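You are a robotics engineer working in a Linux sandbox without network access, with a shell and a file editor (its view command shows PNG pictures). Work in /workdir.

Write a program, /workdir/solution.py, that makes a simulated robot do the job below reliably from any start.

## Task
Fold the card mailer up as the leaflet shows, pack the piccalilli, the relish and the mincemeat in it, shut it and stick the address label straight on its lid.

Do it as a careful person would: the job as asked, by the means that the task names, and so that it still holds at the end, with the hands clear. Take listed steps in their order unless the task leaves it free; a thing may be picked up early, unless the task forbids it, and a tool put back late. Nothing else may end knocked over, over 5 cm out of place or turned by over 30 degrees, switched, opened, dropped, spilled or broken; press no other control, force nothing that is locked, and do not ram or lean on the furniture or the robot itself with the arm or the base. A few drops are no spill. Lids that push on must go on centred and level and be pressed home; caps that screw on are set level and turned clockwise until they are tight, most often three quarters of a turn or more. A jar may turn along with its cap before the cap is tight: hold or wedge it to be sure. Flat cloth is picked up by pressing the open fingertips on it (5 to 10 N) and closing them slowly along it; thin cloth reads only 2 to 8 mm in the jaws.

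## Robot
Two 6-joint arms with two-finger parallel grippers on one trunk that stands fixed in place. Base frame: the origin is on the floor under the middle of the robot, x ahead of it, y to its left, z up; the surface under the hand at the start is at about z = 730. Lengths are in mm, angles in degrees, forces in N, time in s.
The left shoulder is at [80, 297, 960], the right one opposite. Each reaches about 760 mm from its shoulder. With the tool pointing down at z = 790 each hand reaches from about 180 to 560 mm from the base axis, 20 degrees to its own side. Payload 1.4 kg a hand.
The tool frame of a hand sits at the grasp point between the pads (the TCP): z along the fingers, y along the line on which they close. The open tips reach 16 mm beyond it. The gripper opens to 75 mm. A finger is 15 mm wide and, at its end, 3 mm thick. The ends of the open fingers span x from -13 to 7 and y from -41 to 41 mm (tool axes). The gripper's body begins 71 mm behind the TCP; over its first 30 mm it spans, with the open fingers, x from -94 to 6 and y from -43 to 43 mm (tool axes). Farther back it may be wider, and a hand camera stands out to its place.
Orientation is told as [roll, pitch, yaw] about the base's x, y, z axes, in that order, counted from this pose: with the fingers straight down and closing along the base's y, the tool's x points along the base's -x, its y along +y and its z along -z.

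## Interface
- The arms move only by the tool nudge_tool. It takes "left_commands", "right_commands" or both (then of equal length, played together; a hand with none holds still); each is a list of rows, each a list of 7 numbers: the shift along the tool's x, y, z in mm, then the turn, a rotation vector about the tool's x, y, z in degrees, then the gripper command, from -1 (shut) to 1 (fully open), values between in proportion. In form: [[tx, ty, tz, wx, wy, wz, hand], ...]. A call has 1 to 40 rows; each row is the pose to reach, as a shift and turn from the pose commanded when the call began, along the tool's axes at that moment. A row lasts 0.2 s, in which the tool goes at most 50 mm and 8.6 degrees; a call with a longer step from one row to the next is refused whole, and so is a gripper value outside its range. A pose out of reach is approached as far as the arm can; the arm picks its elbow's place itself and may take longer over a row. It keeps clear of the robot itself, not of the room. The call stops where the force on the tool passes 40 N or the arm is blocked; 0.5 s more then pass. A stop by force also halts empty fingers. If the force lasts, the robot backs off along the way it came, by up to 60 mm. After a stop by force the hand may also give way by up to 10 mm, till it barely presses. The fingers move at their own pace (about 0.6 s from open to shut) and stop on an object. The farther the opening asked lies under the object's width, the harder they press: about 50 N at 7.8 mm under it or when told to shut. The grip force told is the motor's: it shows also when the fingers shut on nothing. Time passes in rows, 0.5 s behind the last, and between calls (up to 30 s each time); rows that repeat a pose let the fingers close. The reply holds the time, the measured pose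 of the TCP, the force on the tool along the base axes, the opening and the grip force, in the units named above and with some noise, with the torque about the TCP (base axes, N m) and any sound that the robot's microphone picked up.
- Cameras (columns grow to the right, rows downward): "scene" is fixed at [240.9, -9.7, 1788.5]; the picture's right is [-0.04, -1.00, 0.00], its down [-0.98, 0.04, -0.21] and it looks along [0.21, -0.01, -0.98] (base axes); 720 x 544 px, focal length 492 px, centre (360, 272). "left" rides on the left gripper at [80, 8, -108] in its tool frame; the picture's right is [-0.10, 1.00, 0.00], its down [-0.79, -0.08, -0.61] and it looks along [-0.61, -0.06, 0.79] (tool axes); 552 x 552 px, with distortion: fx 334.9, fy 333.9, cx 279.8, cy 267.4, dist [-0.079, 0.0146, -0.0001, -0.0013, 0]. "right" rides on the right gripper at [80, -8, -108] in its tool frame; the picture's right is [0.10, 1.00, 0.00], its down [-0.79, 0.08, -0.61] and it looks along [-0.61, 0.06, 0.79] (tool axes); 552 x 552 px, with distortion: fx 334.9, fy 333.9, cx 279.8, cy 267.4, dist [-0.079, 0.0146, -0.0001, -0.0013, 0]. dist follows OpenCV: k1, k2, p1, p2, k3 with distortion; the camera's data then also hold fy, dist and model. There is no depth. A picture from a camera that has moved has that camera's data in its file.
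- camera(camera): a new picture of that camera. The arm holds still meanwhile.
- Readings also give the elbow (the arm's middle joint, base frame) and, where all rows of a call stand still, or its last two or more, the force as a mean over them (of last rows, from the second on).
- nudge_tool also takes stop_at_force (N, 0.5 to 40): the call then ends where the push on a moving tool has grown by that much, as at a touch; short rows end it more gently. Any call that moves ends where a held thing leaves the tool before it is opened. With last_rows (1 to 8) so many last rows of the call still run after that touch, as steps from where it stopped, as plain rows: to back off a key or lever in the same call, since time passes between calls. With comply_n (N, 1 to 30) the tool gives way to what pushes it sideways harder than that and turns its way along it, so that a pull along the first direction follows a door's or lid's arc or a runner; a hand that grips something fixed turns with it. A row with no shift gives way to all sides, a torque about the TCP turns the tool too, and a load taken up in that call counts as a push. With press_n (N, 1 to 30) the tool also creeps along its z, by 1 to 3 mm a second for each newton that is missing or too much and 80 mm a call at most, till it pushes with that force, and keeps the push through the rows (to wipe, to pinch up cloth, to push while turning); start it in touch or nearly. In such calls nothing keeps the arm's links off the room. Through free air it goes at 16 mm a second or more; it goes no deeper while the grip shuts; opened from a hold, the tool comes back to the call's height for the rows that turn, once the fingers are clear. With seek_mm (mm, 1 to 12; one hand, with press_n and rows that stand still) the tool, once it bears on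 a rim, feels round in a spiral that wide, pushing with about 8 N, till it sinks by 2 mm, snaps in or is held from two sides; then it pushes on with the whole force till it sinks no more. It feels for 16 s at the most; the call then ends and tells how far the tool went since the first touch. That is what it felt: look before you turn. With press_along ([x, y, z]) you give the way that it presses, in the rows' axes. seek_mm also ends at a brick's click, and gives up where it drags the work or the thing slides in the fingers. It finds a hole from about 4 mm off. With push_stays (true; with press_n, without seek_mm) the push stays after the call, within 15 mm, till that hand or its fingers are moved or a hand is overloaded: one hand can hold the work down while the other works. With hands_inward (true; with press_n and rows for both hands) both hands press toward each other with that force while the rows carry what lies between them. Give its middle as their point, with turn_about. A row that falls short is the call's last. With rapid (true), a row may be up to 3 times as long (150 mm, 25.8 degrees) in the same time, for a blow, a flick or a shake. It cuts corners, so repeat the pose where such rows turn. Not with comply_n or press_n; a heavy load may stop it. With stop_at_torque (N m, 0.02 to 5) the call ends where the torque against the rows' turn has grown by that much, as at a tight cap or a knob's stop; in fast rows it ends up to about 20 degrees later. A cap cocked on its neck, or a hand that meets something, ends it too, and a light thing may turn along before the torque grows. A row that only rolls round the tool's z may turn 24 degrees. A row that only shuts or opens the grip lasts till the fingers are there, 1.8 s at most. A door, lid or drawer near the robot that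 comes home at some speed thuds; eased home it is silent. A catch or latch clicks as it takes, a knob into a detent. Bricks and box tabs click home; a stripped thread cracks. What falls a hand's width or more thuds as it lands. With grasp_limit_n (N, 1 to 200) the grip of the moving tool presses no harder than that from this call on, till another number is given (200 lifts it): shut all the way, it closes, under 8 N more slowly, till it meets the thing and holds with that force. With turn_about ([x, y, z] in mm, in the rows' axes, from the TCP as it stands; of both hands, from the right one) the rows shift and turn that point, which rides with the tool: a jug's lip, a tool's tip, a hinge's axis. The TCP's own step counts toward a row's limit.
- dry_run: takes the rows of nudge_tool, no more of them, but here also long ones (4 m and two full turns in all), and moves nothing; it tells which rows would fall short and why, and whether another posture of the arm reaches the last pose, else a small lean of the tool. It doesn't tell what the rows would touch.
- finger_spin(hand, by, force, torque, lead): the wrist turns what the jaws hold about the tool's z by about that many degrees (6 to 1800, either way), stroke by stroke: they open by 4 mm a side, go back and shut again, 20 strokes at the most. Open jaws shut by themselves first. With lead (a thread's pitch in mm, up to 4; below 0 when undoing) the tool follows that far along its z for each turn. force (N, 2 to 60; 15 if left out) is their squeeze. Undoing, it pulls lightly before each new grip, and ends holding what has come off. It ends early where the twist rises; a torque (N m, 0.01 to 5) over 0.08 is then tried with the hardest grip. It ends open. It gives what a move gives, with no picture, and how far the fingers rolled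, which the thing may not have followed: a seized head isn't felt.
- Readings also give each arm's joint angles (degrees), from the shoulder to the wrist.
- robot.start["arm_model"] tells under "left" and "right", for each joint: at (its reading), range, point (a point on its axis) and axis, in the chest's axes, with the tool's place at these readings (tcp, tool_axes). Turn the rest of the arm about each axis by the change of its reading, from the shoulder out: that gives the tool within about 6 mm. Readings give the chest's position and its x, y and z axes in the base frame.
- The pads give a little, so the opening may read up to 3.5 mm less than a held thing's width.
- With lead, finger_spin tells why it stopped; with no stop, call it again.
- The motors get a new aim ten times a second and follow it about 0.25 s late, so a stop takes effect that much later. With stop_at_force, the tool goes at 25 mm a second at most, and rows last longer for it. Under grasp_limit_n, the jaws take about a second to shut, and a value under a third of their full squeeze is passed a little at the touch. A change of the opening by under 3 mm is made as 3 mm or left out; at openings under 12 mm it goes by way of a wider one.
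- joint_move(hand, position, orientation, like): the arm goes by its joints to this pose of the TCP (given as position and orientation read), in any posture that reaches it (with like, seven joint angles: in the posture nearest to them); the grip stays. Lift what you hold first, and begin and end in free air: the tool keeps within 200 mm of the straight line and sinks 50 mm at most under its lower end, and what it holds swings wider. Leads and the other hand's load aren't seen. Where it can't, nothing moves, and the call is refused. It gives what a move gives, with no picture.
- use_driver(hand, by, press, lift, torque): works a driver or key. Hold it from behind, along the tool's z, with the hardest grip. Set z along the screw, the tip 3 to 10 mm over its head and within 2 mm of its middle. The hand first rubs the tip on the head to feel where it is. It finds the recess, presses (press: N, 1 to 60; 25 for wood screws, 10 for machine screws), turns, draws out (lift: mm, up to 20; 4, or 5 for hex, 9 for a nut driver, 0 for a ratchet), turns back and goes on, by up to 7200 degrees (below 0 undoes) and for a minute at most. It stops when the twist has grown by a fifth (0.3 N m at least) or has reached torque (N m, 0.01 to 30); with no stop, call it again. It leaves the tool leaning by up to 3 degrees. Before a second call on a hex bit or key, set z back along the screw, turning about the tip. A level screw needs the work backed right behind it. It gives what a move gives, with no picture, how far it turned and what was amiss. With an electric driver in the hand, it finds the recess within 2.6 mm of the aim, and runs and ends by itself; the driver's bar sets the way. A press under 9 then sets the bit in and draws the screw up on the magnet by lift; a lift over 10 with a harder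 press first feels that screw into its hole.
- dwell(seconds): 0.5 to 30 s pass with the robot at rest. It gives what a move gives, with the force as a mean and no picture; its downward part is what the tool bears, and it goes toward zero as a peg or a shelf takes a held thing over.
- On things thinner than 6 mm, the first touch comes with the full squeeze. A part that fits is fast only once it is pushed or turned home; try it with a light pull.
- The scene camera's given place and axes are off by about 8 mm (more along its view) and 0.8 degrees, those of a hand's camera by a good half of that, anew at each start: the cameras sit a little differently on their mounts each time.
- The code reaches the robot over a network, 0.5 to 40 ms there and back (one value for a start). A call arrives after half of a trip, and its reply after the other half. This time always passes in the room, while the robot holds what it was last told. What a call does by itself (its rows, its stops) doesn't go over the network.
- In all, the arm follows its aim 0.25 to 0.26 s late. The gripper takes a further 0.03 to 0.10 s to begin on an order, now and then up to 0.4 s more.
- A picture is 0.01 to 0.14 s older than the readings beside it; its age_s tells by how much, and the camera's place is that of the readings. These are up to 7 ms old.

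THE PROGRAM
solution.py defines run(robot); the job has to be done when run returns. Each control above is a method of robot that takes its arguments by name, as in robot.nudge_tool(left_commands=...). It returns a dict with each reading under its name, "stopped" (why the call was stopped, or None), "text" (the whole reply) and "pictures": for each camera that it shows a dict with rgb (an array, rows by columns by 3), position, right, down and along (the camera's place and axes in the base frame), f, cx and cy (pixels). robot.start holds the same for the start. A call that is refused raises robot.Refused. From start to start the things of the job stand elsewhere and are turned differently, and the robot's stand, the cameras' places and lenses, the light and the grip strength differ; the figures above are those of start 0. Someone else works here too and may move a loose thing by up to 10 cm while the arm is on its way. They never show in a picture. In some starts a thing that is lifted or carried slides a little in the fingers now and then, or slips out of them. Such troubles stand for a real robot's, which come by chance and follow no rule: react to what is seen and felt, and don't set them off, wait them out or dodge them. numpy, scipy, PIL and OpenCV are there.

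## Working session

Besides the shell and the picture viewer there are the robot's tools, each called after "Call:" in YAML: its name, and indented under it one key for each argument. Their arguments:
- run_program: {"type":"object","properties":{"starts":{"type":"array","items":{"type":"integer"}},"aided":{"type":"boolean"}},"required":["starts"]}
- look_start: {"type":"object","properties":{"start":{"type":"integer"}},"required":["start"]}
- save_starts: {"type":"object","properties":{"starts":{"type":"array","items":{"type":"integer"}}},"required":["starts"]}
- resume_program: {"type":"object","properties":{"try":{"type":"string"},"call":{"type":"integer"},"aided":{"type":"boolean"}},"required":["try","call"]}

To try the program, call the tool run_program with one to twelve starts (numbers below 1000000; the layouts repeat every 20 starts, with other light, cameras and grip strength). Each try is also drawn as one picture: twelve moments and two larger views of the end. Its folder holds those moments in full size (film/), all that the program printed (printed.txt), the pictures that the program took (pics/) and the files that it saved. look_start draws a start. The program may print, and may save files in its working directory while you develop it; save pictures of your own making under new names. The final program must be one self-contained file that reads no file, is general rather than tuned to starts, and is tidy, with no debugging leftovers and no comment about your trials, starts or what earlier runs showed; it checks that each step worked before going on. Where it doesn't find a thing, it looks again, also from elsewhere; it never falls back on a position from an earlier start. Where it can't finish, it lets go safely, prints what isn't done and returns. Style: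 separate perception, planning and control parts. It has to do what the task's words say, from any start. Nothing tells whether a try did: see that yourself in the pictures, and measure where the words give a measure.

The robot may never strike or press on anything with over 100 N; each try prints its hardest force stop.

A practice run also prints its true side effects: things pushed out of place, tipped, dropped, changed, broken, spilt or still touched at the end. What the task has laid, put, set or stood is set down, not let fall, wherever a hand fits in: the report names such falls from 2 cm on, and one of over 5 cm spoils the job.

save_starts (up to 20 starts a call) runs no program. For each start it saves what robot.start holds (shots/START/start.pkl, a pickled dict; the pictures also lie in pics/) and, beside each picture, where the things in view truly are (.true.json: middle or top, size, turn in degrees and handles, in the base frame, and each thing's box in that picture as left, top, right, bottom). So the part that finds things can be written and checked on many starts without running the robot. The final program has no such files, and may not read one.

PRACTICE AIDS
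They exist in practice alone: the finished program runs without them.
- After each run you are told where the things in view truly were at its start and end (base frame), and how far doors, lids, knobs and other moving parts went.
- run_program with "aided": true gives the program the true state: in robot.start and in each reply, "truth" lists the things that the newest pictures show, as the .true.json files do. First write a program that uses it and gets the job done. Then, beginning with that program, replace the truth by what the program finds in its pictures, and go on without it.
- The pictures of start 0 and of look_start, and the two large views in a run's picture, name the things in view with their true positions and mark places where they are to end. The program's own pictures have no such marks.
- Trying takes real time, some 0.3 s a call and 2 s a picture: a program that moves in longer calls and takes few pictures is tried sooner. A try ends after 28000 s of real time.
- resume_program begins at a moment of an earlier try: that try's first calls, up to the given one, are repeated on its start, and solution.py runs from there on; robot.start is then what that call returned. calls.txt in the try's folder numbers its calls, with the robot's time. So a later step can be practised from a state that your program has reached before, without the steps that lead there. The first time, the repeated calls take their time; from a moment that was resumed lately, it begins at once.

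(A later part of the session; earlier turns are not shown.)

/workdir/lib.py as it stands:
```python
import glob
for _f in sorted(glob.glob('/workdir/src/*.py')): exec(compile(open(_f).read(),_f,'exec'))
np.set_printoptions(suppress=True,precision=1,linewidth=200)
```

```bash
cd /workdir && ls && wc -l src/*.py x.py solution.py && cat src/a_geom.py
```

```text
__pycache__
cal_all.pkl
dev.py
last.sh
lib.py
pics
runs
shots
solution.py
src
start0
t.py
tab.py
tab2.py
v
x.py
  272 src/a_geom.py
  250 src/b_see.py
  213 src/c_ctl.py
  287 src/d_plan.py
   95 src/e_job.py
   91 x.py
   31 solution.py
 1239 total
import math
from collections import namedtuple

import numpy as np
import cv2
from scipy.optimize import least_squares
from scipy.spatial.transform import Rotation

# ======================================================================
# Geometry
# ======================================================================

X, Y, Z = np.eye(3)
HANDS = ("left", "right")
TOOL_DOWN = np.diag([-1.0, 1.0, -1.0])


def vec(*values):
    return np.array(values, float)


def unit(v):
    v = np.asarray(v, float)
    return v / np.linalg.norm(v)


def turn(axis, degrees):
    return cv2.Rodrigues(unit(axis) * np.radians(degrees))[0]


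def rotvec(matrix):
    return Rotation.from_matrix(matrix).as_rotvec(degrees=True)


def from_rotvec(degrees):
    return cv2.Rodrigues(np.radians(np.asarray(degrees, float)))[0]


def pose(rotation=None, position=(0, 0, 0)):
    out = np.eye(4)
    if rotation is not None:
        out[:3, :3] = rotation
    out[:3, 3] = position
    return out


def inverse(t):
    return pose(t[:3, :3].T, -t[:3, :3].T @ t[:3, 3])


def apply(t, points):
    return np.asarray(points, float) @ t[:3, :3].T + t[:3, 3]


def twist(values):
    """The pose with this shift (mm) and rotation vector (degrees)."""
    return pose(from_rotvec(values[3:6]), values[:3])


def untwist(t):
    return np.r_[t[:3, 3], rotvec(t[:3, :3])]


def about(point, axis, degrees):
    r = turn(axis, degrees)
    return pose(r, point - r @ point)


def blend(a, b, share):
    step = rotvec(a[:3, :3].T @ b[:3, :3])
    return pose(a[:3, :3] @ from_rotvec(step * share), a[:3, 3] + (b[:3, 3] - a[:3, 3]) * share)


def flat_pose(x, y, yaw, z=0.0):
    return pose(turn(Z, yaw), (x, y, z))


def heading(degrees):
    return vec(np.cos(np.radians(degrees)), np.sin(np.radians(degrees)), 0)


def tool_axes(spin=0.0, lean=0.0, toward=0.0):
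    """Fingers down, spun about the vertical, then leant so that they point toward a heading."""
    return turn(np.cross(heading(toward), Z), lean) @ turn(Z, spin) @ TOOL_DOWN


class Kinematics:
    """Forward and inverse kinematics of one arm, from the robot's arm model."""

    JOINTS = [0, 1, 3, 4, 5, 6]

    def __init__(self, model, chest):
        self.at = np.array(model["at"])[self.JOINTS]
        self.range = np.array(model["range"])[self.JOINTS]
        self.points = apply(chest, np.array(model["point"])[self.JOINTS])
        self.axes = np.array([unit(a) for a in np.array(model["axis"])[self.JOINTS] @ chest[:3, :3].T])
        axes = Rotation.from_matrix(np.array(model["tool_axes"]).T).as_matrix()
        self.tool = chest @ pose(axes, model["tcp"])
        self.base, shoulder, elbow, wrist = self.points[:4]
        centre = self.points[5] + self.axes[5] * ((self.points[4] - self.points[5]) @ self.axes[5])
        self.centre = apply(inverse(self.tool), centre)
        self.shoulder = vec(np.linalg.norm((shoulder - self.base)[:2]), shoulder[2])
        self.links = [np.linalg.norm(b - a) for a, b in ((shoulder, elbow), (elbow, wrist), (wrist, centre))]
        self.zero = self.angles(self.tool)
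        self.signs = np.sign([(self.angles(self.forward(self.at + step)) - self.zero) @ step for step in np.eye(6)])

    def chain(self, q):
        """The tool's pose, and a point on each joint's axis and its direction."""
        t, points, axes = np.eye(4), [], []
        for point, axis, angle in zip(self.points, self.axes, q - self.at):
            points.append(t[:3, :3] @ point + t[:3, 3])
            axes.append(t[:3, :3] @ axis)
            t = t @ about(point, axis, angle)
        return t @ self.tool, np.array(points), np.array(axes)

    def forward(self, q):
        return self.chain(q)[0]

    def angles(self, t):
        """The arm's angles for tool poses, elbow up; beyond its reach the elbow's comes out below zero."""
        upper, fore, hand = self.links
        r = t[..., :3, :3]
        dx, dy, dz = (r @ self.centre + t[..., :3, 3] - (self.base[0], self.base[1], self.shoulder[1])).T
        swing = np.arctan2(dy, dx)
        c, s = np.cos(swing), np.sin(swing)
        side = c * r[..., 1, :].T - s * r[..., 0, :].T
        pitch = np.arctan2(c * r[..., 0, 2] + s * r[..., 1, 2], -r[..., 2, 2])
        far = np.hypot(dx, dy) - self.shoulder[0] - hand * np.sin(pitch)
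        high = dz + hand * np.cos(pitch)
        bend = (far * far + high * high - upper * upper - fore * fore) / (2 * upper * fore)
        elbow = np.arccos(np.clip(bend, -1, 1)) + np.minimum(1 - bend, 0)
        raised = np.arctan2(high, far) + np.arctan2(fore * np.sin(elbow), upper + fore * np.cos(elbow))
        return np.degrees([swing, raised, elbow, pitch - raised + elbow, np.arcsin(np.clip(side[2], -1, 1)),
                           np.arctan2(side[0], side[1])]).T

    def solve(self, t):
        return self.at + self.signs * (self.angles(t) - self.zero)

    def slack(self, q):
        """Degrees to the nearest joint limit; a nearly straight or tightly folded elbow counts as one."""
        elbow = q[..., 2]
        return np.minimum(np.minimum(q - self.range[:, 0], self.range[:, 1] - q).min(-1),
                          np.minimum(elbow - 22, 160 - elbow))

    def forearm(self, t):
        """Points along the middle of the wrist and forearm, for each tool pose."""
        swing, raised, elbow, wrist = np.radians(self.angles(t)).T[:4]
        slope, pitch = raised - elbow, wrist + raised - elbow
        ahead = np.stack([np.cos(swing), np.sin(swing), 0 * swing], -1)
        centre = t[:, :3, :3] @ self.centre + t[:, :3, 3]
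        joint = centre - self.links[2] * (ahead * np.sin(pitch)[:, None] - Z * np.cos(pitch)[:, None])
        along = ahead * np.cos(slope)[:, None] + Z * np.sin(slope)[:, None]
        return np.stack([(centre + joint) / 2] + [joint - back * along for back in (0, 50, 100, 160, 220)], 1)

    def weight(self, q):
        """The torque of the arm's own weight on each joint (N m), roughly."""
        tool, points, axes = self.chain(q)
        masses = ((0.8, apply(tool, (-44, 0, -90)), 6), (0.4, points[4], 4),
                  (1.0, points[2:4].mean(0), 3), (1.4, points[1:3].mean(0), 2))
        torque = np.zeros(6)
        for mass, place, count in masses:
            arms = place - points[:count]
            torque[:count] += 0.00981 * mass * (axes[:count, 1] * arms[:, 0] - axes[:count, 0] * arms[:, 1])
        return torque


# ----------------------------------------------------------------------
# The mailer: its origin is the middle of its floor's upper face, x points to the lid, y to the left
# ----------------------------------------------------------------------

THICK = 3.0
SIDES = {"left": 1, "right": -1}


def mirrored(half):
    half = np.array(half, float)
    return np.vstack([half, half[::-1] * (1, -1)])


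def lift(points, z=0.0):
    return np.c_[points, np.full(len(points), z)]


def along_outline(outline, spacing, shortest=0.0):
    """Points along a closed outline, and its direction at each."""
    points, tangents = [], []
    for a, b in zip(outline, np.roll(outline, -1, 0)):
        length = np.linalg.norm(b - a)
        if length > max(shortest, 1e-6):
            count = max(1, int(length / spacing))
            share = (np.arange(count) + 0.5) / count
            points.append(a + share[:, None] * (b - a))
            tangents.append(np.tile((b - a) / length, (count, 1)))
    return np.vstack(points), np.vstack(tangents)


class Panel:
    """A piece of the blank, as it lies flat, and the crease by which it hangs on its parent."""

    def __init__(self, parent, crease, outward, outline):
        self.parent, self.outward = parent, np.asarray(outward, float)
        self.hinge = self.outward * crease - Z * THICK / 2
        self.axis = np.cross(self.outward, Z)
        self.outline = np.array(outline, float)
        low, high = self.outline.min(0), self.outline.max(0)
        grid = np.mgrid[low[0] + 6:high[0]:13, low[1] + 6:high[1]:13].reshape(2, -1).T
        self.cloud = lift(np.vstack([along_outline(self.outline, 7.0)[0], grid[self.covers(grid)]]), -THICK / 2)

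    def covers(self, points):
        a, b = self.outline, np.roll(self.outline, -1, 0)
        x, y = points[:, :1], points[:, 1:2]
        beside = (a[:, 1] > y) != (b[:, 1] > y)
        cut = a[:, 0] + (y - a[:, 1]) * (b[:, 0] - a[:, 0]) / np.where(a[:, 1] == b[:, 1], 1, b[:, 1] - a[:, 1])
        return np.sum(beside & (x < cut), 1) % 2 == 1


def cut_panels():
    ear = np.array([(52.9, 87.4), (52.9, 130), (58.3, 134.3), (86.1, 134.3), (100.5, 109.3), (102, 87.4)])
    wing = np.array([(106, 79), (108.1, 86.9), (111.4, 93.8), (117.3, 101.2), (126.4, 109.3), (137.3, 116.6),
                     (148.5, 122.9), (181.4, 122.9), (196.9, 79)])
    outer = mirrored([(90.7, 52.7), (143.8, 52.7)])[:, ::-1]
    top = mirrored([(143.8, 48.9), (150.6, 48.5)])[:, ::-1]
    inner = mirrored([(150.6, 48.5), (200.7, 45.7), (200.7, 9.5), (203.6, 9)])[:, ::-1]
    panels = {
        "base": Panel(None, 0, X, mirrored([(-51.5, 90.7), (51.5, 90.7)])),
        "front wall": Panel("base", 51.5, -X, mirrored([(-93.7, 0.1), (-95, 5), (-98.8, 8.9), (-104, 10.3),
                                                        (-104, 87.7), (-51.5, 87.7)])),
        "back wall": Panel("base", 51.5, X, mirrored([(51.5, 87.7), (104, 87.7)])),
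        "lid": Panel("back wall", 104, X, mirrored([(104, 79.5), (202, 79.5)])),
        "tuck flap": Panel("lid", 202, X, mirrored([(202, 74.7), (227.9, 74.7), (235.8, 73.2), (243.1, 68.4),
                                                    (248.1, 61.2), (249.7, 52.4)]))}
    for side, s in SIDES.items():
        panels[side + " front ear"] = Panel("front wall", 87.4, s * Y, ear * (-1, s))
        panels[side + " back ear"] = Panel("back wall", 87.4, s * Y, ear * (1, s))
        panels[side + " lid wing"] = Panel("lid", 79, s * Y, wing * (1, s))
        panels[side + " outer wall"] = Panel("base", 90.7, s * Y, outer * (1, s))
        panels[side + " wall top"] = Panel(side + " outer wall", 143.8, s * Y, top * (1, s))
        panels[side + " inner wall"] = Panel(side + " wall top", 150.6, s * Y, inner * (1, s))
    return panels


PANELS = cut_panels()


class Mailer:
    """The mailer's place and the angles of its creases."""

    def __init__(self, place, angles=None):
        self.place = place
        self.angles = {**dict.fromkeys(PANELS, 0.0), **(angles or {})}
        self.frames = {"base": place}
        for name, panel in list(PANELS.items())[1:]:
            self.frames[name] = self.frames[panel.parent] @ about(panel.hinge, panel.axis, self.angles[name])

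    def bent(self, angles):
        return Mailer(self.place, {**self.angles, **angles})

    def moved(self, place):
        return Mailer(place, self.angles)

    def point(self, name, *flat):
        return apply(self.frames[name], flat)

    def direction(self, name, flat):
        return self.frames[name][:3, :3] @ flat

    def cloud(self, without=()):
        return np.vstack([apply(self.frames[name], panel.cloud) for name, panel in PANELS.items() if name not in without])

    def on_face(self, name, *flat):
        """A point of a panel's outer face, and the direction in which a push there folds the panel."""
        return self.point(name, *flat, -THICK), self.direction(name, Z)
```

```bash
cd /workdir && cat src/c_ctl.py src/d_plan.py
```

```text
# ======================================================================
# Control
# ======================================================================

class Trouble(Exception):
    """A step that could not be done."""


class Arm:
    """One arm: turns wanted true poses into commands that allow for its errors and its joints' friction."""

    FRICTION = vec(0.38, 0.87, 0.9, 0.76, 0.7, 0.55)
    STIFFNESS = np.radians([80, 80, 80, 10, 10, 10])

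    def __init__(self, hand, start):
        self.hand = hand
        self.side = 1 if hand == "left" else -1
        chest = pose(np.array(start["chest axes"]).T, start["chest position"])
        self.kin = Kinematics(start["arm_model"][hand], chest)
        self.note(start)
        self.cal = Calibration(self.kin, inverse(self.read) @ View(start["pictures"][hand]).given)
        self.grip = 1.0
        self.tip = vec(0, 0, 16)
        self.bias = vec(0, -0.05, -0.22, -0.05, 0, 0)
        self.restart()

    def note(self, reply):
        h = self.hand
        axes = Rotation.from_euler("xyz", reply[h + "_orientation"], degrees=True).as_matrix() @ TOOL_DOWN
        self.read = pose(axes, reply[h + "_position"])
        self.q = self.kin.solve(self.read)
        self.width = reply[h + "_width"]
        self.force = np.array(reply[h + "_ft_force"])

    def restart(self):
        """Goes on from where the arm stands."""
        self.told, self.way, self.trim = self.read, np.zeros(6), np.zeros(6)
        self.wanted, self.push = self.pose, np.zeros(3)

    @property
    def opening(self):
        return 37.5 * (self.grip + 1)

    @property
    def lag(self):
        return self.kin.solve(self.told) - self.q - self.bias

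    @property
    def lead(self):
        return np.tanh(self.lag / 0.3)

    @property
    def links(self):
        effort = self.STIFFNESS * (self.lag - np.clip(self.lag, -self.FRICTION, self.FRICTION))
        return self.cal.link_angles(self.q, self.lead) - self.cal.GIVE * effort

    @property
    def pose(self):
        return self.cal.tool(self.links)

    @property
    def at(self):
        return apply(self.pose, self.tip)

    def effort(self, links, push):
        """The joints' torques with which the fingertip exerts this force."""
        tool, points, axes = self.kin.chain(links)
        return np.sum(axes * np.cross(apply(tool, self.tip) - points, push), 1) / 1000

    def command(self, tool, push):
        links = self.cal.solve(tool)
        if self.kin.slack(self.cal.motor_angles(links, 0)) < 0:
            raise Trouble(f"the {self.hand} hand cannot reach {np.round(tool[:3, 3])}")
        self.way = np.clip(self.way + (links - self.cal.solve(self.wanted)) / 0.1, -1, 1)
        self.wanted, self.push = tool, push
        effort = self.effort(links, push)
        lag = self.FRICTION * self.way + effort / self.STIFFNESS
        motors = self.cal.motor_angles(links, np.tanh(lag / 0.3)) + self.cal.GIVE * effort
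        return self.kin.forward(motors + lag + self.bias + self.trim)

    def insist(self):
        """Adds to the coming commands what the joints lack under a load."""
        limit = vec(3, 3, 3, 10, 10, 5)
        self.trim = np.clip(self.trim + self.cal.solve(self.wanted) - self.links, -limit, limit)

    @property
    def miss(self):
        """How far the fingertip is from where it should be."""
        return self.at - apply(self.wanted, self.tip)

    def correct(self):
        """Alters the next command so that each joint makes up what it lacks."""
        lack = self.cal.solve(self.wanted) - self.links
        along = (lack * self.way > 0) & (np.abs(self.way) > 0.9)
        fix = np.abs(lack) > vec(0.06, 0.06, 0.08, 0.12, 0.15, 0.3)
        self.trim = np.clip(np.where(fix, np.where(along, self.trim + lack, 0), self.trim), -0.8, 0.8)
        self.way = np.where(fix, np.sign(lack), self.way)


def straight(start, poses, step=30.0, swing=6.0):
    out = []
    for goal in poses:
        gap = untwist(inverse(start) @ goal)
        count = int(max(np.linalg.norm(gap[:3]) / step, np.linalg.norm(gap[3:]) / swing)) + 1
        out += [blend(start, goal, (i + 1) / count) for i in range(count)]
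        start = goal
    return out


def by_joints(arm, start, goal):
    a, b = arm.cal.solve(start), arm.cal.solve(goal)
    count = int(np.abs(b - a).max() / 4) + 1
    return straight(start, [arm.cal.tool(a + (b - a) * (i + 1) / count) for i in range(count)], 35.0, 7.0)


class Rig:
    """Both arms and the cameras."""

    def __init__(self, robot):
        self.robot = robot
        self.arms = {hand: Arm(hand, robot.start) for hand in HANDS}
        self.left, self.right = self.arms["left"], self.arms["right"]
        self.reply = robot.start

    def other(self, arm):
        return self.right if arm is self.left else self.left

    def note(self, reply):
        self.reply = reply
        for arm in self.arms.values():
            arm.note(reply)
        return reply

    def look(self, arm):
        self.shot = self.robot.camera(camera=arm.hand)
        view = View(self.shot["pictures"][arm.hand])
        view.pose = arm.pose @ arm.cal.mount
        return view

    def send(self, commands, **options):
        """Runs lists of commanded poses, one for each arm, row by row together."""
        count = max(len(c) for c in commands.values())
        for first in range(0, count, 40):
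            rows = {}
            for arm, poses in commands.items():
                part = [poses[min(i, len(poses) - 1)] for i in range(first, min(first + 40, count))]
                rows[arm.hand + "_commands"] = [[*map(float, untwist(inverse(arm.told) @ t)), float(arm.grip)]
                                                for t in part]
                arm.told = part[-1]
            self.note(self.robot.nudge_tool(**rows, **options))
            if self.reply["stopped"] or "out of reach" in self.reply["text"]:
                for arm in commands:
                    arm.restart()
                return False
        return True

    def play(self, paths, pushes=None, rest=2, **options):
        """Moves arms along lists of true poses, together; pushes lists the force to exert at each."""
        before = {arm: (arm.wanted, arm.way, arm.push) for arm in paths}
        pushes = {**{arm: np.zeros((len(path), 3)) for arm, path in paths.items()}, **(pushes or {})}
        try:
            commands = {arm: [arm.command(*aim) for aim in zip(path, pushes[arm])] for arm, path in paths.items()}
        except Trouble:
            for arm, state in before.items():
                arm.wanted, arm.way, arm.push = state
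            raise
        count = max(len(c) for c in commands.values())
        even = {arm: [] for arm in commands}
        last = {arm: arm.told for arm in commands}
        for i in range(count + rest):
            goals = {arm: c[min(i, len(c) - 1)] for arm, c in commands.items()}
            split = max(len(straight(last[arm], [goals[arm]], 48.0, 8.4)) for arm in goals)
            for arm in goals:
                even[arm] += [blend(last[arm], goals[arm], (k + 1) / split) for k in range(split)]
            last = goals
        return self.send(even, **options)

    def move(self, arm, *poses, step=25.0, swing=6.0, grip=None, push=(0, 0, 0), **options):
        arm.grip = arm.grip if grip is None else grip
        path = straight(arm.wanted, poses, step, swing)
        path += path[-1:] * (int(np.linalg.norm(arm.push - push) / 3) + 1 - len(path))
        return self.play({arm: path}, {arm: np.linspace(arm.push, push, len(path) + 1)[1:]}, **options)

    def drive(self, arm, tools, pushes, step=12.0, swing=6.0, **options):
        """Moves the fingertip through poses, exerting a force at each."""
        path, forces = [], []
        for before, tool, old, push in zip([arm.wanted] + list(tools), tools, [arm.push] + list(pushes), pushes):
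            gap = untwist(inverse(before) @ tool)
            far = np.linalg.norm(apply(tool, arm.tip) - apply(before, arm.tip))
            count = int(max(far / step, np.linalg.norm(gap[3:]) / swing, np.linalg.norm(push - old) / 3)) + 1
            ends = [t @ pose(None, arm.tip) for t in (before, tool)]
            path += [blend(*ends, (i + 1) / count) @ pose(None, -arm.tip) for i in range(count)]
            forces += list(np.linspace(old, push, count + 1)[1:])
        return self.play({arm: path}, {arm: forces}, **{"rest": 1, **options})

    def travel(self, arm, goal, grip=None):
        arm.grip = arm.grip if grip is None else grip
        return self.play({arm: by_joints(arm, arm.wanted, goal)})

    def settle(self, arm, within=0.8):
        """Brings a free hand closer to the pose wanted."""
        for _ in range(3):
            if np.linalg.norm(arm.pose[:3, 3] - arm.wanted[:3, 3]) < within:
                break
            arm.correct()
            self.play({arm: [arm.wanted]})
        arm.trim = arm.trim * 0.5

    def grip(self, arm, value, rows=3, **options):
        arm.grip = value
        return self.send({arm: [arm.told] * rows}, **options)


# ======================================================================
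# Planning
# ======================================================================

BOARD_Z = 739.0
CARD_Z = BOARD_Z + 3.0


class Block:
    """A box-shaped obstacle."""

    def __init__(self, frame, xs, ys, zs):
        low, high = np.sort(np.array([xs, ys, zs], float), 1).T
        self.frame, self.half = frame @ pose(None, (low + high) / 2), (high - low) / 2

    def distance(self, points):
        d = np.abs((points - self.frame[:3, 3]) @ self.frame[:3, :3]) - self.half
        return np.sqrt(np.sum(np.maximum(d, 0) ** 2, -1)) + np.minimum(d.max(-1), 0)

    def edges(self, spacing):
        axes = [np.linspace(-h, h, int(2 * h / spacing) + 2) for h in self.half]
        grid = np.stack(np.meshgrid(*axes), -1).reshape(-1, 3)
        return apply(self.frame, grid[(np.abs(grid) == self.half).sum(1) >= 2])


PLATFORM = Block(np.eye(4), (-200, 162), (-425, 425), (796, 856))
WRIST = vec(-44, 0, -150)
FINGER_SECTIONS = np.array([(16, -8, 7, 3.2), (4, -11, 7, 4), (-8, -16, 7, 6.5), (-20, -22, 7, 10), (-32, -32, 6, 14),
                            (-44, -48, 5, 19), (-56, -72, 4, 25), (-70, -86, 2, 28)], float)


BODY = np.array([[(-94, -43, -101), (6, 43, -71)], [(-74, -30, -196), (-14, 30, -101)],
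                 [(64, -22, -126), (94, 22, -96)], [(0, -9, -122), (70, 9, -108)]], np.float32)


def hand_blocks(tool, width):
    blocks = [Block(tool, (-94, 6), (-43, 43), (-101, -71)), Block(tool, (-74, -14), (-30, 30), (-196, -101)),
              Block(tool, (64, 94), (-22, 22), (-126, -96)), Block(tool, (0, 70), (-9, 9), (-122, -108))]
    for side in (-1, 1):
        for (z0, *_), (z1, x0, x1, thick) in zip(FINGER_SECTIONS[[0, 2, 4]], FINGER_SECTIONS[[1, 3, 6]]):
            blocks.append(Block(tool, (x0, x1), (side * width / 2, side * (width / 2 + thick)), (z0, z1 - 12)))
    return blocks


def finger_points(width):
    return np.array([(x, side * (width / 2 + y), z) for z, x0, x1, thick in FINGER_SECTIONS
                     for x in (x0, x1) for y in (0, thick) for side in (-1, 1)])


BODY_POINTS = np.vstack([block.edges(24) for block in hand_blocks(np.eye(4), 0)[:4]])


def hand_points(width):
    return np.vstack([finger_points(width), BODY_POINTS])


def platform_gap(tool, width=75.0):
    """How far the hand stays from the platform that carries the arms."""
    return PLATFORM.distance(apply(tool, hand_points(width))).min()


def hands_gap(tool, width, other, other_width):
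    points = apply(tool, hand_points(width))
    return min(np.linalg.norm(apply(tool, WRIST) - apply(other, WRIST)) - 145,
               *(block.distance(points).min() for block in hand_blocks(other, other_width)))


def box_distance(points, low, high):
    total = 0
    for p, a, b in zip(points, low, high):
        total = total + np.square(np.maximum(np.maximum(a - p, p - b), 0))
    return np.sqrt(total)


def room_wanted(z):
    """The clearance that a part of the hand should keep: none at the fingertips."""
    return np.clip(0.14 * (6 - z), 0, 12)


def margins(arm, tools, width, cloud, other=None):
    """For each tool pose, by how much the fingers, and the rest of the arm, clear all things."""
    turns, places = tools[:, :3, :3].astype(np.float32), tools[:, :3, 3].astype(np.float32)
    outline = hand_points(width)
    spread = outline @ turns.transpose(0, 2, 1) + places[:, None]
    above = spread[..., 2] - BOARD_Z - room_wanted(outline[:, 2])
    fingers = above[:, outline[:, 2] > -60].min(1)
    rest = np.minimum(above[:, outline[:, 2] <= -60].min(1), PLATFORM.distance(spread).min(1) - 8)
    forearm = arm.kin.forearm(tools)
    rest = np.minimum(rest, PLATFORM.distance(forearm).min(1) - 50)
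    rest = np.minimum(rest, np.linalg.norm(forearm[:, :, None] - cloud[::9], axis=-1).min((1, 2)) - 55)
    if other is not None:
        cloud = np.vstack([cloud, apply(other.tool, hand_points(other.width))])
        mine = np.concatenate([(turns @ WRIST + places)[:, None], forearm], 1)
        theirs = np.vstack([apply(other.tool, WRIST), other.arm.kin.forearm(other.tool[None])[0]])
        apart = np.linalg.norm(mine[:, :, None] - theirs, axis=-1)
        rest = np.minimum(rest, np.minimum(apart[:, 0, 0] - 150, apart.min((1, 2)) - 115))
    near = cloud[np.linalg.norm(cloud - places.mean(0), axis=1) < 235 + np.ptp(places, axis=0).max()]
    if len(near):
        x, y, z = np.moveaxis((near.astype(np.float32) - places[:, None]) @ turns, -1, 0)
        y = np.abs(y)
        for low, high in BODY:
            rest = np.minimum(rest, box_distance((x, y, z), low, high).min(1) - 12)
        depth, low_x, high_x, thick = FINGER_SECTIONS[::-1].T
        outside = np.stack([np.maximum(np.interp(z, depth, low_x) - x, x - 7) * 0.9,
                            np.maximum(width / 2 - y, y - width / 2 - np.interp(z, depth, thick)),
                            np.maximum(z - 16, -71 - z)])
        gap = np.linalg.norm(np.maximum(outside, 0), axis=0) + np.minimum(outside.max(0), 0)
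        fingers = np.minimum(fingers, (gap - room_wanted(z)).min(1))
    return fingers, rest


def strain(arm, tools, width, cloud, other):
    """What speaks against each tool pose: nearness to things and to the joints' limits."""
    slack = arm.kin.slack(arm.cal.solve(tools))
    cost = np.where(slack < 4, np.inf, 0.05 * np.maximum(20 - slack, 0) ** 2)
    able = np.flatnonzero(np.isfinite(cost))
    for part in np.array_split(able, len(able) // 100 + 1) if len(able) else ():
        fingers, rest = margins(arm, tools[part], width, cloud, other)
        cost[part] += 1.5 * np.maximum(-fingers, 0) ** 2 + 0.1 * np.maximum(10 - rest, 0) ** 2
        cost[part[rest < -8]] = np.inf
    return cost


def shifted(tool, by):
    return pose(None, by) @ tool


def postures(spins, leans, headings):
    """All these ways of holding the hand."""
    return np.array([tool_axes(spin, lean, toward) for spin in spins for lean in leans
                     for toward in (headings if lean else headings[:1])])


def lean_of(turns):
    return np.degrees(np.arccos(np.clip(-turns[..., 2, 2], -1, 1)))


def fingertip(width, finger, depth=0.0):
    """The middle of one finger (1 or -1), or of both together (0), so far back from its end, in the tool's frame."""
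    return vec(0, finger * (width / 2 + 1.6), 16 - depth)


Stance = namedtuple("Stance", "arm tool width")
Touch = namedtuple("Touch", "point into mailer push width finger depth other", defaults=(0 * Z, 0.0, 0, 0.0, None))


def touching(turns, touch):
    """The tool poses, with these axes, in which the finger bears on a point, pushing along a direction."""
    into = np.asarray(touch.into, float)
    reach = np.abs(into @ turns) @ vec(7.5, 1.6 if touch.finger else 3.2 + touch.width / 2, 0)
    tools = np.tile(np.eye(4), (len(turns), 1, 1))
    tools[:, :3, :3] = turns
    tools[:, :3, 3] = touch.point - reach[:, None] * into - turns @ fingertip(touch.width, touch.finger, touch.depth)
    return tools


def plan_stroke(arm, touches, turns, things, liking=0.0, turning=None):
    """The best tool pose for each touch, and their cost. With turning the hand may turn by so much between them."""
    if turning:
        between = np.degrees(np.arccos(np.clip((np.einsum("aij,bij->ab", turns, turns) - 1) / 2, -1, 1)))
        effort = np.where(between <= turning, 0.004 * between ** 2, np.inf)
    total, options, came_from = np.zeros(len(turns)), [], []
    for touch in touches:
        if turning and options:
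            ways = total[:, None] + effort
            came_from.append(ways.argmin(0))
            total = ways.min(0)
        options.append(touching(turns, touch))
        alive = np.isfinite(total)
        cloud = np.vstack([touch.mailer.cloud(), things])
        total[alive] += strain(arm, options[-1][alive], touch.width, cloud, touch.other)
        total += liking
        if not np.isfinite(total).any():
            return None, np.inf
    chosen = [int(total.argmin())]
    for k in range(len(touches) - 1):
        chosen.append(came_from[-1 - k][chosen[-1]] if turning else chosen[0])
    return [tools[i] for tools, i in zip(options, chosen[::-1])], total.min() / len(touches)


def plan_route(arm, goal, width, cloud, other):
    """Poses that lead through free air to the goal: the shortest of a number of ways round."""
    start = arm.wanted
    ends = margins(arm, np.array([start, goal]), width, cloud, other)
    least = [min(wanted, end.min() - 1) for wanted, end in zip((6, 2), ends)]
    rng = np.random.default_rng(0)
    routes = [[goal]]
    for _ in range(150):
        rise = vec(rng.uniform(-90, 10), arm.side * rng.uniform(-20, 130), rng.uniform(20, 200)) * rng.uniform(0.25, 1)
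        aside = pose(None, rise)
        routes.append([aside @ start, aside @ goal, goal] if rng.random() < 0.6 else
                      [aside @ blend(start, goal, rng.uniform(0, 1)), goal])
    routes += [[pose(None, up * Z) @ start, park_pose(arm), pose(None, down * Z) @ goal, goal]
               for up in (10, 60, 120) for down in (10, 60, 120)]
    angles = [arm.cal.solve(np.array([start] + route)) for route in routes]
    for q in sorted(angles, key=lambda q: np.abs(np.diff(q, axis=0) * (2, 2, 1.5, 1, 1, 0.7)).max(1).sum()):
        if arm.kin.slack(q[1:]).min() < 3:
            continue
        steps = np.vstack([np.linspace(a, b, int(np.abs((b - a) * (2, 2, 1.5, 1, 1, 0.7)).max() / 5) + 2)[1:]
                           for a, b in zip(q, q[1:])])
        path = np.array([arm.cal.tool(step) for step in steps])
        if all(found.min() >= wanted for found, wanted in zip(margins(arm, path, width, cloud, other), least)):
            return list(path[:-1]) + [goal]
    raise Trouble(f"the {arm.hand} hand finds no free way to {np.round(goal[:3, 3])}")


def bearing(arm, point):
    return math.degrees(math.atan2(point[1] - arm.kin.base[1], point[0] - arm.kin.base[0]))


def park_pose(arm):
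    return pose(tool_axes(arm.side * 45, 10, arm.side * 45), (270, arm.side * 510, 950))


def survey_poses(arm, blank):
    """Varied poses from which the hand's camera sees the blank."""
    rng = np.random.default_rng(0)
    poses = []
    for _ in range(4000):
        aim = apply(blank, np.r_[rng.uniform(-10, 70), rng.uniform(-50, 50), 0])
        way = bearing(arm, aim)
        axes = tool_axes(way + rng.uniform(-105, 105), rng.uniform(0, 50), way + rng.uniform(-110, 110))
        sight = axes @ unit((-0.38, 0, 0.92))
        tool = pose(axes, aim - sight * rng.uniform(190, 300) - axes @ vec(80, 0, -108))
        if (sight[2] < -0.65 and arm.kin.slack(arm.cal.solve(tool)) > 5 and platform_gap(tool) > 25
                and apply(tool, hand_points(75))[:, 2].min() > BOARD_Z + 65):
            poses.append(tool)
    angles = np.array([arm.cal.solve(t) for t in poses]) / (15, 20, 25, 30, 25, 50)
    chosen = [int(np.linalg.norm(angles - np.median(angles, 0), axis=1).argmin())]
    while len(chosen) < min(14, len(poses)):
        chosen.append(int(np.linalg.norm(angles[:, None] - angles[chosen], axis=2).min(1).argmax()))
    order = [chosen.pop(0)]
    while chosen:
        order.append(chosen.pop(int(np.linalg.norm(angles[chosen] - angles[order[-1]], axis=1).argmin())))
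    return [poses[i] for i in order]


ANY_WAY = postures(range(-180, 180, 20), (0, 15, 30, 45, 58), range(0, 360, 20))
HOLDING = postures(range(-180, 180, 30), (0, 10, 20, 30, 40), range(0, 360, 30))


def springs_back_to(angle):
    """Where a crease comes to rest after it was folded so far."""
    return max(0.6 * (angle - 10), 0.0)


CREASE_MOMENT = {"front wall": 260.0, "back wall": 260.0, "lid": 230.0, "tuck flap": 210.0, "ear": 70.0, "wing": 125.0,
                 "outer wall": 150.0, "wall top": 140.0}


def face_touch(mailer, name, flat, force=0.0, gap=0.0, **finger):
    """A touch on a panel's outer face, or so far short of it."""
    point, into = mailer.on_face(name, *flat)
    return Touch(point - gap * into, into, mailer, force * into, **finger)


def front_wall_stroke(mailer, y, finger, top):
    """An open finger's pad takes the raised edge of the front wall and carries it over."""
    rest, ahead = mailer.angles["front wall"], mailer.direction("base", X)
    touches = []
    for angle in [rest, rest, *np.linspace(rest, 75, 6)[1:], *np.linspace(75, top, 5)[1:]]:
        bent = mailer.bent({"front wall": angle})
        moment = CREASE_MOMENT["front wall"] * min((angle - rest) / 18, 1)
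        if angle > 85:
            touches.append(face_touch(bent, "front wall", (-88, y), moment / 36.5, width=40.0, finger=finger))
            continue
        edge, normal = bent.on_face("front wall", -104, y)
        push = normal * moment / 52.5
        lacking = max(np.interp(angle, (rest, 30, 60), (3.5, 8, 3)) - push @ ahead, 0)
        push = push + bent.direction("front wall", X) * lacking / np.cos(np.radians(angle))
        depth = min(edge[2] - BOARD_Z - 1.5, np.interp(angle, (40, 75), (9, 15)))
        touches.append(Touch(edge, ahead, bent, push, 40.0, finger, depth))
    return [touches[0]._replace(point=touches[0].point - 7 * ahead, push=0 * Z)] + touches[1:]


def ear_stroke(mailer, side, end, top):
    """A fingertip goes behind an ear and swings it in."""
    name, s = f"{side} {end} ear", SIDES[side]
    spot = ((71 if end == "back" else -71), s * 120)
    rest = mailer.angles[name]
    touches = [face_touch(mailer, name, spot, gap=8)]
    for angle in np.linspace(rest, top, int((top - rest) / 26) + 2):
        force = CREASE_MOMENT["ear"] / 32.6 * (angle > rest)
        touches.append(face_touch(mailer.bent({name: angle}), name, spot, force))
    return touches
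```

```bash
cd /workdir && cat src/e_job.py x.py solution.py last.sh
```

```text
# ======================================================================
# The job
# ======================================================================

class Job:
    def __init__(self, robot):
        self.rig = Rig(robot)
        self.left, self.right = self.rig.left, self.rig.right
        self.box = None

    def park(self, *arms):
        self.rig.play({arm: by_joints(arm, arm.wanted, park_pose(arm)) for arm in arms})

    def survey(self):
        rig = self.rig
        self.park(self.left, self.right)
        scene = View(rig.robot.camera(camera="scene")["pictures"]["scene"])
        blank, _ = find_blank(scene, CARD_Z, (360, -60), 240, np.arange(-10, 10.1, 2))
        for arm in (self.left, self.right):
            views = []
            for tool in survey_poses(arm, blank):
                rig.travel(arm, tool)
                views.append(rig.look(arm))
                arm.cal.add(views[-1], arm.q, arm.lead, blank)
            ends = [finger_tip(views, arm.cal.given_mount, end) for end in Calibration.FINGER_ENDS]
            if all(e is not None for e in ends):
                arm.cal.ends = (views[0], np.array(ends))
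            self.park(arm)
        self.box = calibrate([self.left.cal, self.right.cal], blank)
        for arm in (self.left, self.right):
            arm.wanted = arm.pose

    # ------------------------------------------------------------------ moving and holding

    def stance(self, arm):
        return Stance(arm, arm.wanted, arm.opening)

    def go(self, arm, goal, width):
        cloud = np.vstack([self.mailer.cloud(), self.things()])
        path = plan_route(arm, goal, width, cloud, self.stance(self.rig.other(arm)))
        arm.grip, arm.trim = width / 37.5 - 1, np.zeros(6)
        self.rig.play({arm: path}, rest=1)

    def stow(self, arm):
        self.go(arm, park_pose(arm), arm.opening)

    def plan_hold(self, arm, spots, moments):
        """The best way to press on one of the spots while the mailer and the other hand pass through these moments."""
        plans = [plan_stroke(arm, [Touch(spot, -Z, mailer, other=other) for mailer, other in moments],
                             HOLDING, self.things(), 0.012 * lean_of(HOLDING) ** 2) for spot in spots]
        tools, cost = min(plans, key=lambda plan: plan[1])
        if tools is None:
            raise Trouble(f"the {arm.hand} hand has no room to hold the mailer")
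        self.note("hold", arm, cost, tools[:1])
        return tools[0]

    def plan_push(self, arm, touches, turns=ANY_WAY, liking=None, turning=35):
        liking = 0.002 * lean_of(turns) ** 2 if liking is None else liking
        tools, cost = plan_stroke(arm, touches, turns, self.things(), liking, turning)
        if tools is None:
            raise Trouble(f"the {arm.hand} hand has no room to fold")
        self.note("push", arm, cost, tools)
        return tools

    def plan_pair(self, pusher, touches, spots, **ways):
        """Poses for a hand that folds, and a pose for the other, which holds the mailer down meanwhile."""
        holder = self.rig.other(pusher)
        column = Stance(holder, pose(tool_axes(0, 25, -90 * holder.side), spots[0] + 16 * Z), 0.0)
        tools = self.plan_push(pusher, [t._replace(other=column) for t in touches], **ways)
        hold = self.plan_hold(holder, spots, [(t.mailer, Stance(pusher, tool, t.width)) for t, tool in zip(touches, tools)])
        return self.plan_push(pusher, [t._replace(other=Stance(holder, hold, 0.0)) for t in touches], **ways), hold

    def hold(self, arm, tool, force):
        arm.tip = fingertip(0, 0)
        self.go(arm, shifted(tool, 22 * Z), 0)
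        self.rig.drive(arm, [shifted(tool, 4 * Z), tool, tool], [0 * Z, -Z, -force * Z])

    def let_go(self, arm, away=25 * Z):
        arm.trim = np.zeros(6)
        self.rig.drive(arm, [arm.wanted, shifted(arm.wanted, away)], [0 * Z, 0 * Z], rest=0)

    def sweep(self, arm, touches, tools, insist=1, step=12.0):
        """Pushes a panel through these touches."""
        arm.tip = fingertip(touches[-1].width, touches[-1].finger, touches[-1].depth)
        self.rig.drive(arm, tools, [t.push for t in touches], step)
        for _ in range(insist):
            if np.linalg.norm(arm.miss) > 2.5:
                arm.insist()
                self.rig.drive(arm, [arm.wanted], [arm.push])

    def back_off(self, arm, tools, step=18.0):
        arm.trim = np.zeros(6)
        self.rig.drive(arm, tools, np.zeros((len(tools), 3)), step, rest=0)
# helpers for experiments only
import sys; sys.path.insert(0,'/workdir')
from lib import *
import pickle, json, builtins, os, time
FAKE=False
def truth(r):
    return {t['name'].replace('card mailer ','').replace('card mailer','M'):t for t in r.get('truth',[])}
KEYS=['time','_position','_orientation','_ft_force','_moment','_width','_grip_force','_joint','_elbow','chest','joints allow','mean force','stops so far']
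def extra(r): return ' | '.join(l for l in r['text'].split('\n') if not any(k in l.split(':')[0] for k in KEYS))
def log(*a):
    if os.getcwd()=='/workdir': return builtins.print(*a)
    with open('log.txt','a') as f: builtins.print(*a,file=f)
class Tap:
    """counts calls so that a saved state can be resumed"""
    def __init__(s,robot,n=0): s._r=robot; s.n=n; s.start=robot.start; s.Refused=robot.Refused; s.seen=truth(robot.start)
    def __getattr__(s,k):
        f=getattr(s._r,k)
        def g(**kw):
            r=f(**kw); s.n+=1; s.seen.update(truth(r))
            if r.get('stopped') or (k=='nudge_tool' and extra(r)): log('   call',s.n,k,extra(r)[:230])
            return r
        return g
def save(job,name):
    r=job.rig.robot; job.rig.robot=None; job.seen=getattr(r,'seen',{})
    d=os.path.basename(os.getcwd())
    pickle.dump((job,r.n),open(('/tmp/fake_' if d=='workdir' else '')+name+'.pkl','wb')); job.rig.robot=r; log('SAVED',name,d,r.n)
def restore(robot,path):
    job,n=pickle.load(open('/workdir/runs/'+path+'.pkl' if path[0]!='/' else path,'rb'))
    if robot is None:
        job.rig.robot=Fake(n); job.rig.robot.seen=getattr(job,'seen',{}); Rig.send=fake_send
    else:
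        job.rig.robot=Tap(robot,n); job.rig.note(robot.start); job.rig.robot.seen={**getattr(job,'seen',{}),**job.rig.robot.seen}
    for a in job.rig.arms.values():
        for k,v in dict(tip=vec(0,0,16),push=np.zeros(3)).items():
            if not hasattr(a,k): setattr(a,k,v)
    if not hasattr(job,'mailer'): job.mailer=Mailer(job.box); job.home=job.box
    return job
class Fake:
    def __init__(s,n): s.n=n; s.t=0
    def camera(s,camera): return {}
def fake_send(self,commands,**o):
    rows=max(len(c) for c in commands.values()); self.robot.t+=rows*.2+.5; self.robot.n+=1
    for a,c in commands.items():
        g=min(platform_gap(t,a.opening) for t in c)
        if g<3: log('   PLATFORM gap',a.hand,round(g))
        b=self.other(a); g=min(np.linalg.norm(apply(t,WRIST)-apply(b.told,WRIST)) for t in c)
        if g<150: log('   WRISTS',round(g))
        a.told=c[-1]; a.q=a.cal.motor_angles(a.cal.solve(a.wanted),a.lead); a.width=a.opening
    self.reply={**self.reply,'time':round(self.robot.t,1),'truth':[],'stopped':None}
    return True
def isfake(job): return isinstance(job.rig.robot,Fake)
def state(r):
    T=truth(r); m=T.get('M')
    ab=lambda n:''.join(w[0] for w in n.split()) if n!='lid' else 'lid'
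    return (f"M{[int(v) for v in m['centre']]} y{m['yaw']:.0f} t{m['tilt']:.0f} " if m else '')+' '.join(f"{ab(n)}={t['now']:.0f}" for n,t in sorted(T.items()) if 'now' in t and abs(t['now'])>1.4)
def at(R,p,pt=(0,0,16)): return pose(R,np.asarray(p,float)-R@np.asarray(pt,float))
def scene(job,s=''):
    r=job.rig.robot.camera(camera='scene'); log('scene',s,state(r)); return r
def felt(a):
    tool,points,axes=a.kin.chain(a.links)
    J=np.cross(axes,apply(tool,a.tip)-points)/1000
    lag=a.lag; eff=a.STIFFNESS*(lag-a.FRICTION*a.way); s=a.STIFFNESS*a.FRICTION
    return np.linalg.lstsq(J/s[:,None],eff/s,rcond=None)[0]
def rep(job,a,s=''):
    if isfake(job): return
    log(s,f't={job.rig.reply["time"]:.0f}',a.hand[0],apply(inverse(job.mailer.place),a.at).round(0),'miss',a.miss.round(0),'felt',felt(a).round(0),state(job.rig.reply))
def describe(t):
    z=t[:3,2]; lean=float(lean_of(t[:3,:3])); tw=math.degrees(math.atan2(z[1],z[0]))
    R=turn(np.cross(heading(tw),Z),lean).T@t[:3,:3]@TOOL_DOWN if lean>.1 else t[:3,:3]@TOOL_DOWN
    return f"{yaw_of(R):.0f}/{lean:.0f}/{tw if lean>.1 else 0:.0f}"
def _note(self,what,arm,cost,tools):
    d=[describe(t) for t in tools]; log('  ',what,arm.hand[0],f'{cost:.0f}',' '.join(x for i,x in enumerate(d) if i==0 or x!=d[i-1]))
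Job.note=_note
def _things(self):
    out=[Block(self.home,(107,228),(-395,-277),(-3,73)).edges(12),Block(self.home,(290,330),(-230,230),(-3,250)).edges(20)]
    for n in ('piccalilli','relish','mincemeat'):
        t=self.rig.robot.seen.get(n)
        if t: out.append(np.array([vec(*t['centre'])+21*heading(h)+z*Z for h in range(0,360,30) for z in (0,19)]+[vec(*t['centre'])+19*Z]))
    return np.vstack(out)
def _observe(self,guess=None):
    """truth-based stand-in for vision"""
    self.mailer=self.mailer.bent(guess or {})
    if isfake(self): return
    r=self.rig.robot.camera(camera='scene'); T={**truth(self.rig.reply),**truth(r)}; m=T.get('M'); place=self.mailer.place
    if m:
        ax=[math.degrees(math.atan2(*(np.array(T[n]['axis'][1::-1])*s))) -90 for n,s in(('front wall',1),('back wall',-1)) if n in T]
        place=flat_pose(m['centre'][0],m['centre'][1],np.mean(ax) if ax else m['yaw']+90,CARD_Z)
    self.mailer=Mailer(place,{**self.mailer.angles,**{n:t['now'] for n,t in T.items() if n in PANELS and 'now' in t}})
    log('observe',f'{yaw_of(place):.1f}',state({'truth':list(T.values())}))
if not hasattr(Job,'things'): Job.things=_things
if not hasattr(Job,'observe'): Job.observe=_observe
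import sys; sys.path.insert(0,'/workdir')
from x import *
def run(robot):
    job=restore(robot,'027_start2/b'); rig=job.rig; a=job.right; h=job.left
    job.mailer=job.mailer.bent({'front wall':10}); M=job.mailer; yaw=yaw_of(M.place)
    T=front_wall_stroke(M,-45,1,160)
    turns=np.array([turn(Z,yaw)@turn(Y,-r)@tool_axes(90,l,90) for r in (5,10,15) for l in (0,8,16,24)])
    tools,hold=job.plan_pair(a,T,[M.point('base',x,y,0) for x,y in((22,55),(22,75),(30,70))],turns=turns,turning=10)
    job.go(a,shifted(tools[0],25*Z),40); job.hold(h,hold,20)
    job.sweep(a,T[:2],tools[:2],0,8); rep(job,a,'catch')
    for i,j in((2,5),(5,8),(8,11)):
        job.sweep(a,T[i:j],tools[i:j],int(j==11),6); rep(job,a,'sweep')
    job.back_off(a,tools[9:5:-1]); job.back_off(a,[shifted(a.wanted,40*Z)]); job.observe({'front wall':90}); save(job,'a')
    for side,a,h in (('right',job.right,job.left),('left',job.left,job.right)):
        s=SIDES[side]
        job.let_go(a if side=='left' else h)
        M=job.mailer; strokes=[ear_stroke(M,side,e,155) for e in ('front','back')]
        if side=='left': job.stow(a)
        both=[job.plan_push(a,T) for T in strokes]
        hold=job.plan_hold(h,[M.point('base',x,-s*y,0) for x,y in((0,25),(0,50),(-15,40))],[(t.mailer,Stance(a,tool,0)) for T,tools in zip(strokes,both) for t,tool in zip(T,tools)])
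        if side=='right': job.stow(a)
        job.hold(h,hold,14)
        for end in ('front','back'):
            T=ear_stroke(job.mailer,side,end,155); tools=job.plan_push(a,[t._replace(other=job.stance(h)) for t in T])
            near=tools[0]@pose(None,-35*Z); job.go(a,near,0); a.tip=fingertip(0,0); rig.drive(a,tools[:1],[0*Z])
            job.sweep(a,T[1:5],tools[1:5],0,9); rep(job,a,'half'); job.sweep(a,T[5:],tools[5:],1,9); rep(job,a,'top')
            job.back_off(a,tools[-2:3:-1]); job.back_off(a,[a.wanted@pose(None,-40*Z)]); job.observe({f'{side} {end} ear':87})
        save(job,side)
    job.let_go(h); job.stow(a); job.stow(h); job.observe()
    log('time',rig.reply['time']); save(job,'b')
if __name__=='__main__': run(None)
cd /workdir; d=$(ls -d runs/* | tail -1); echo $d; cat $d/log.txt
```

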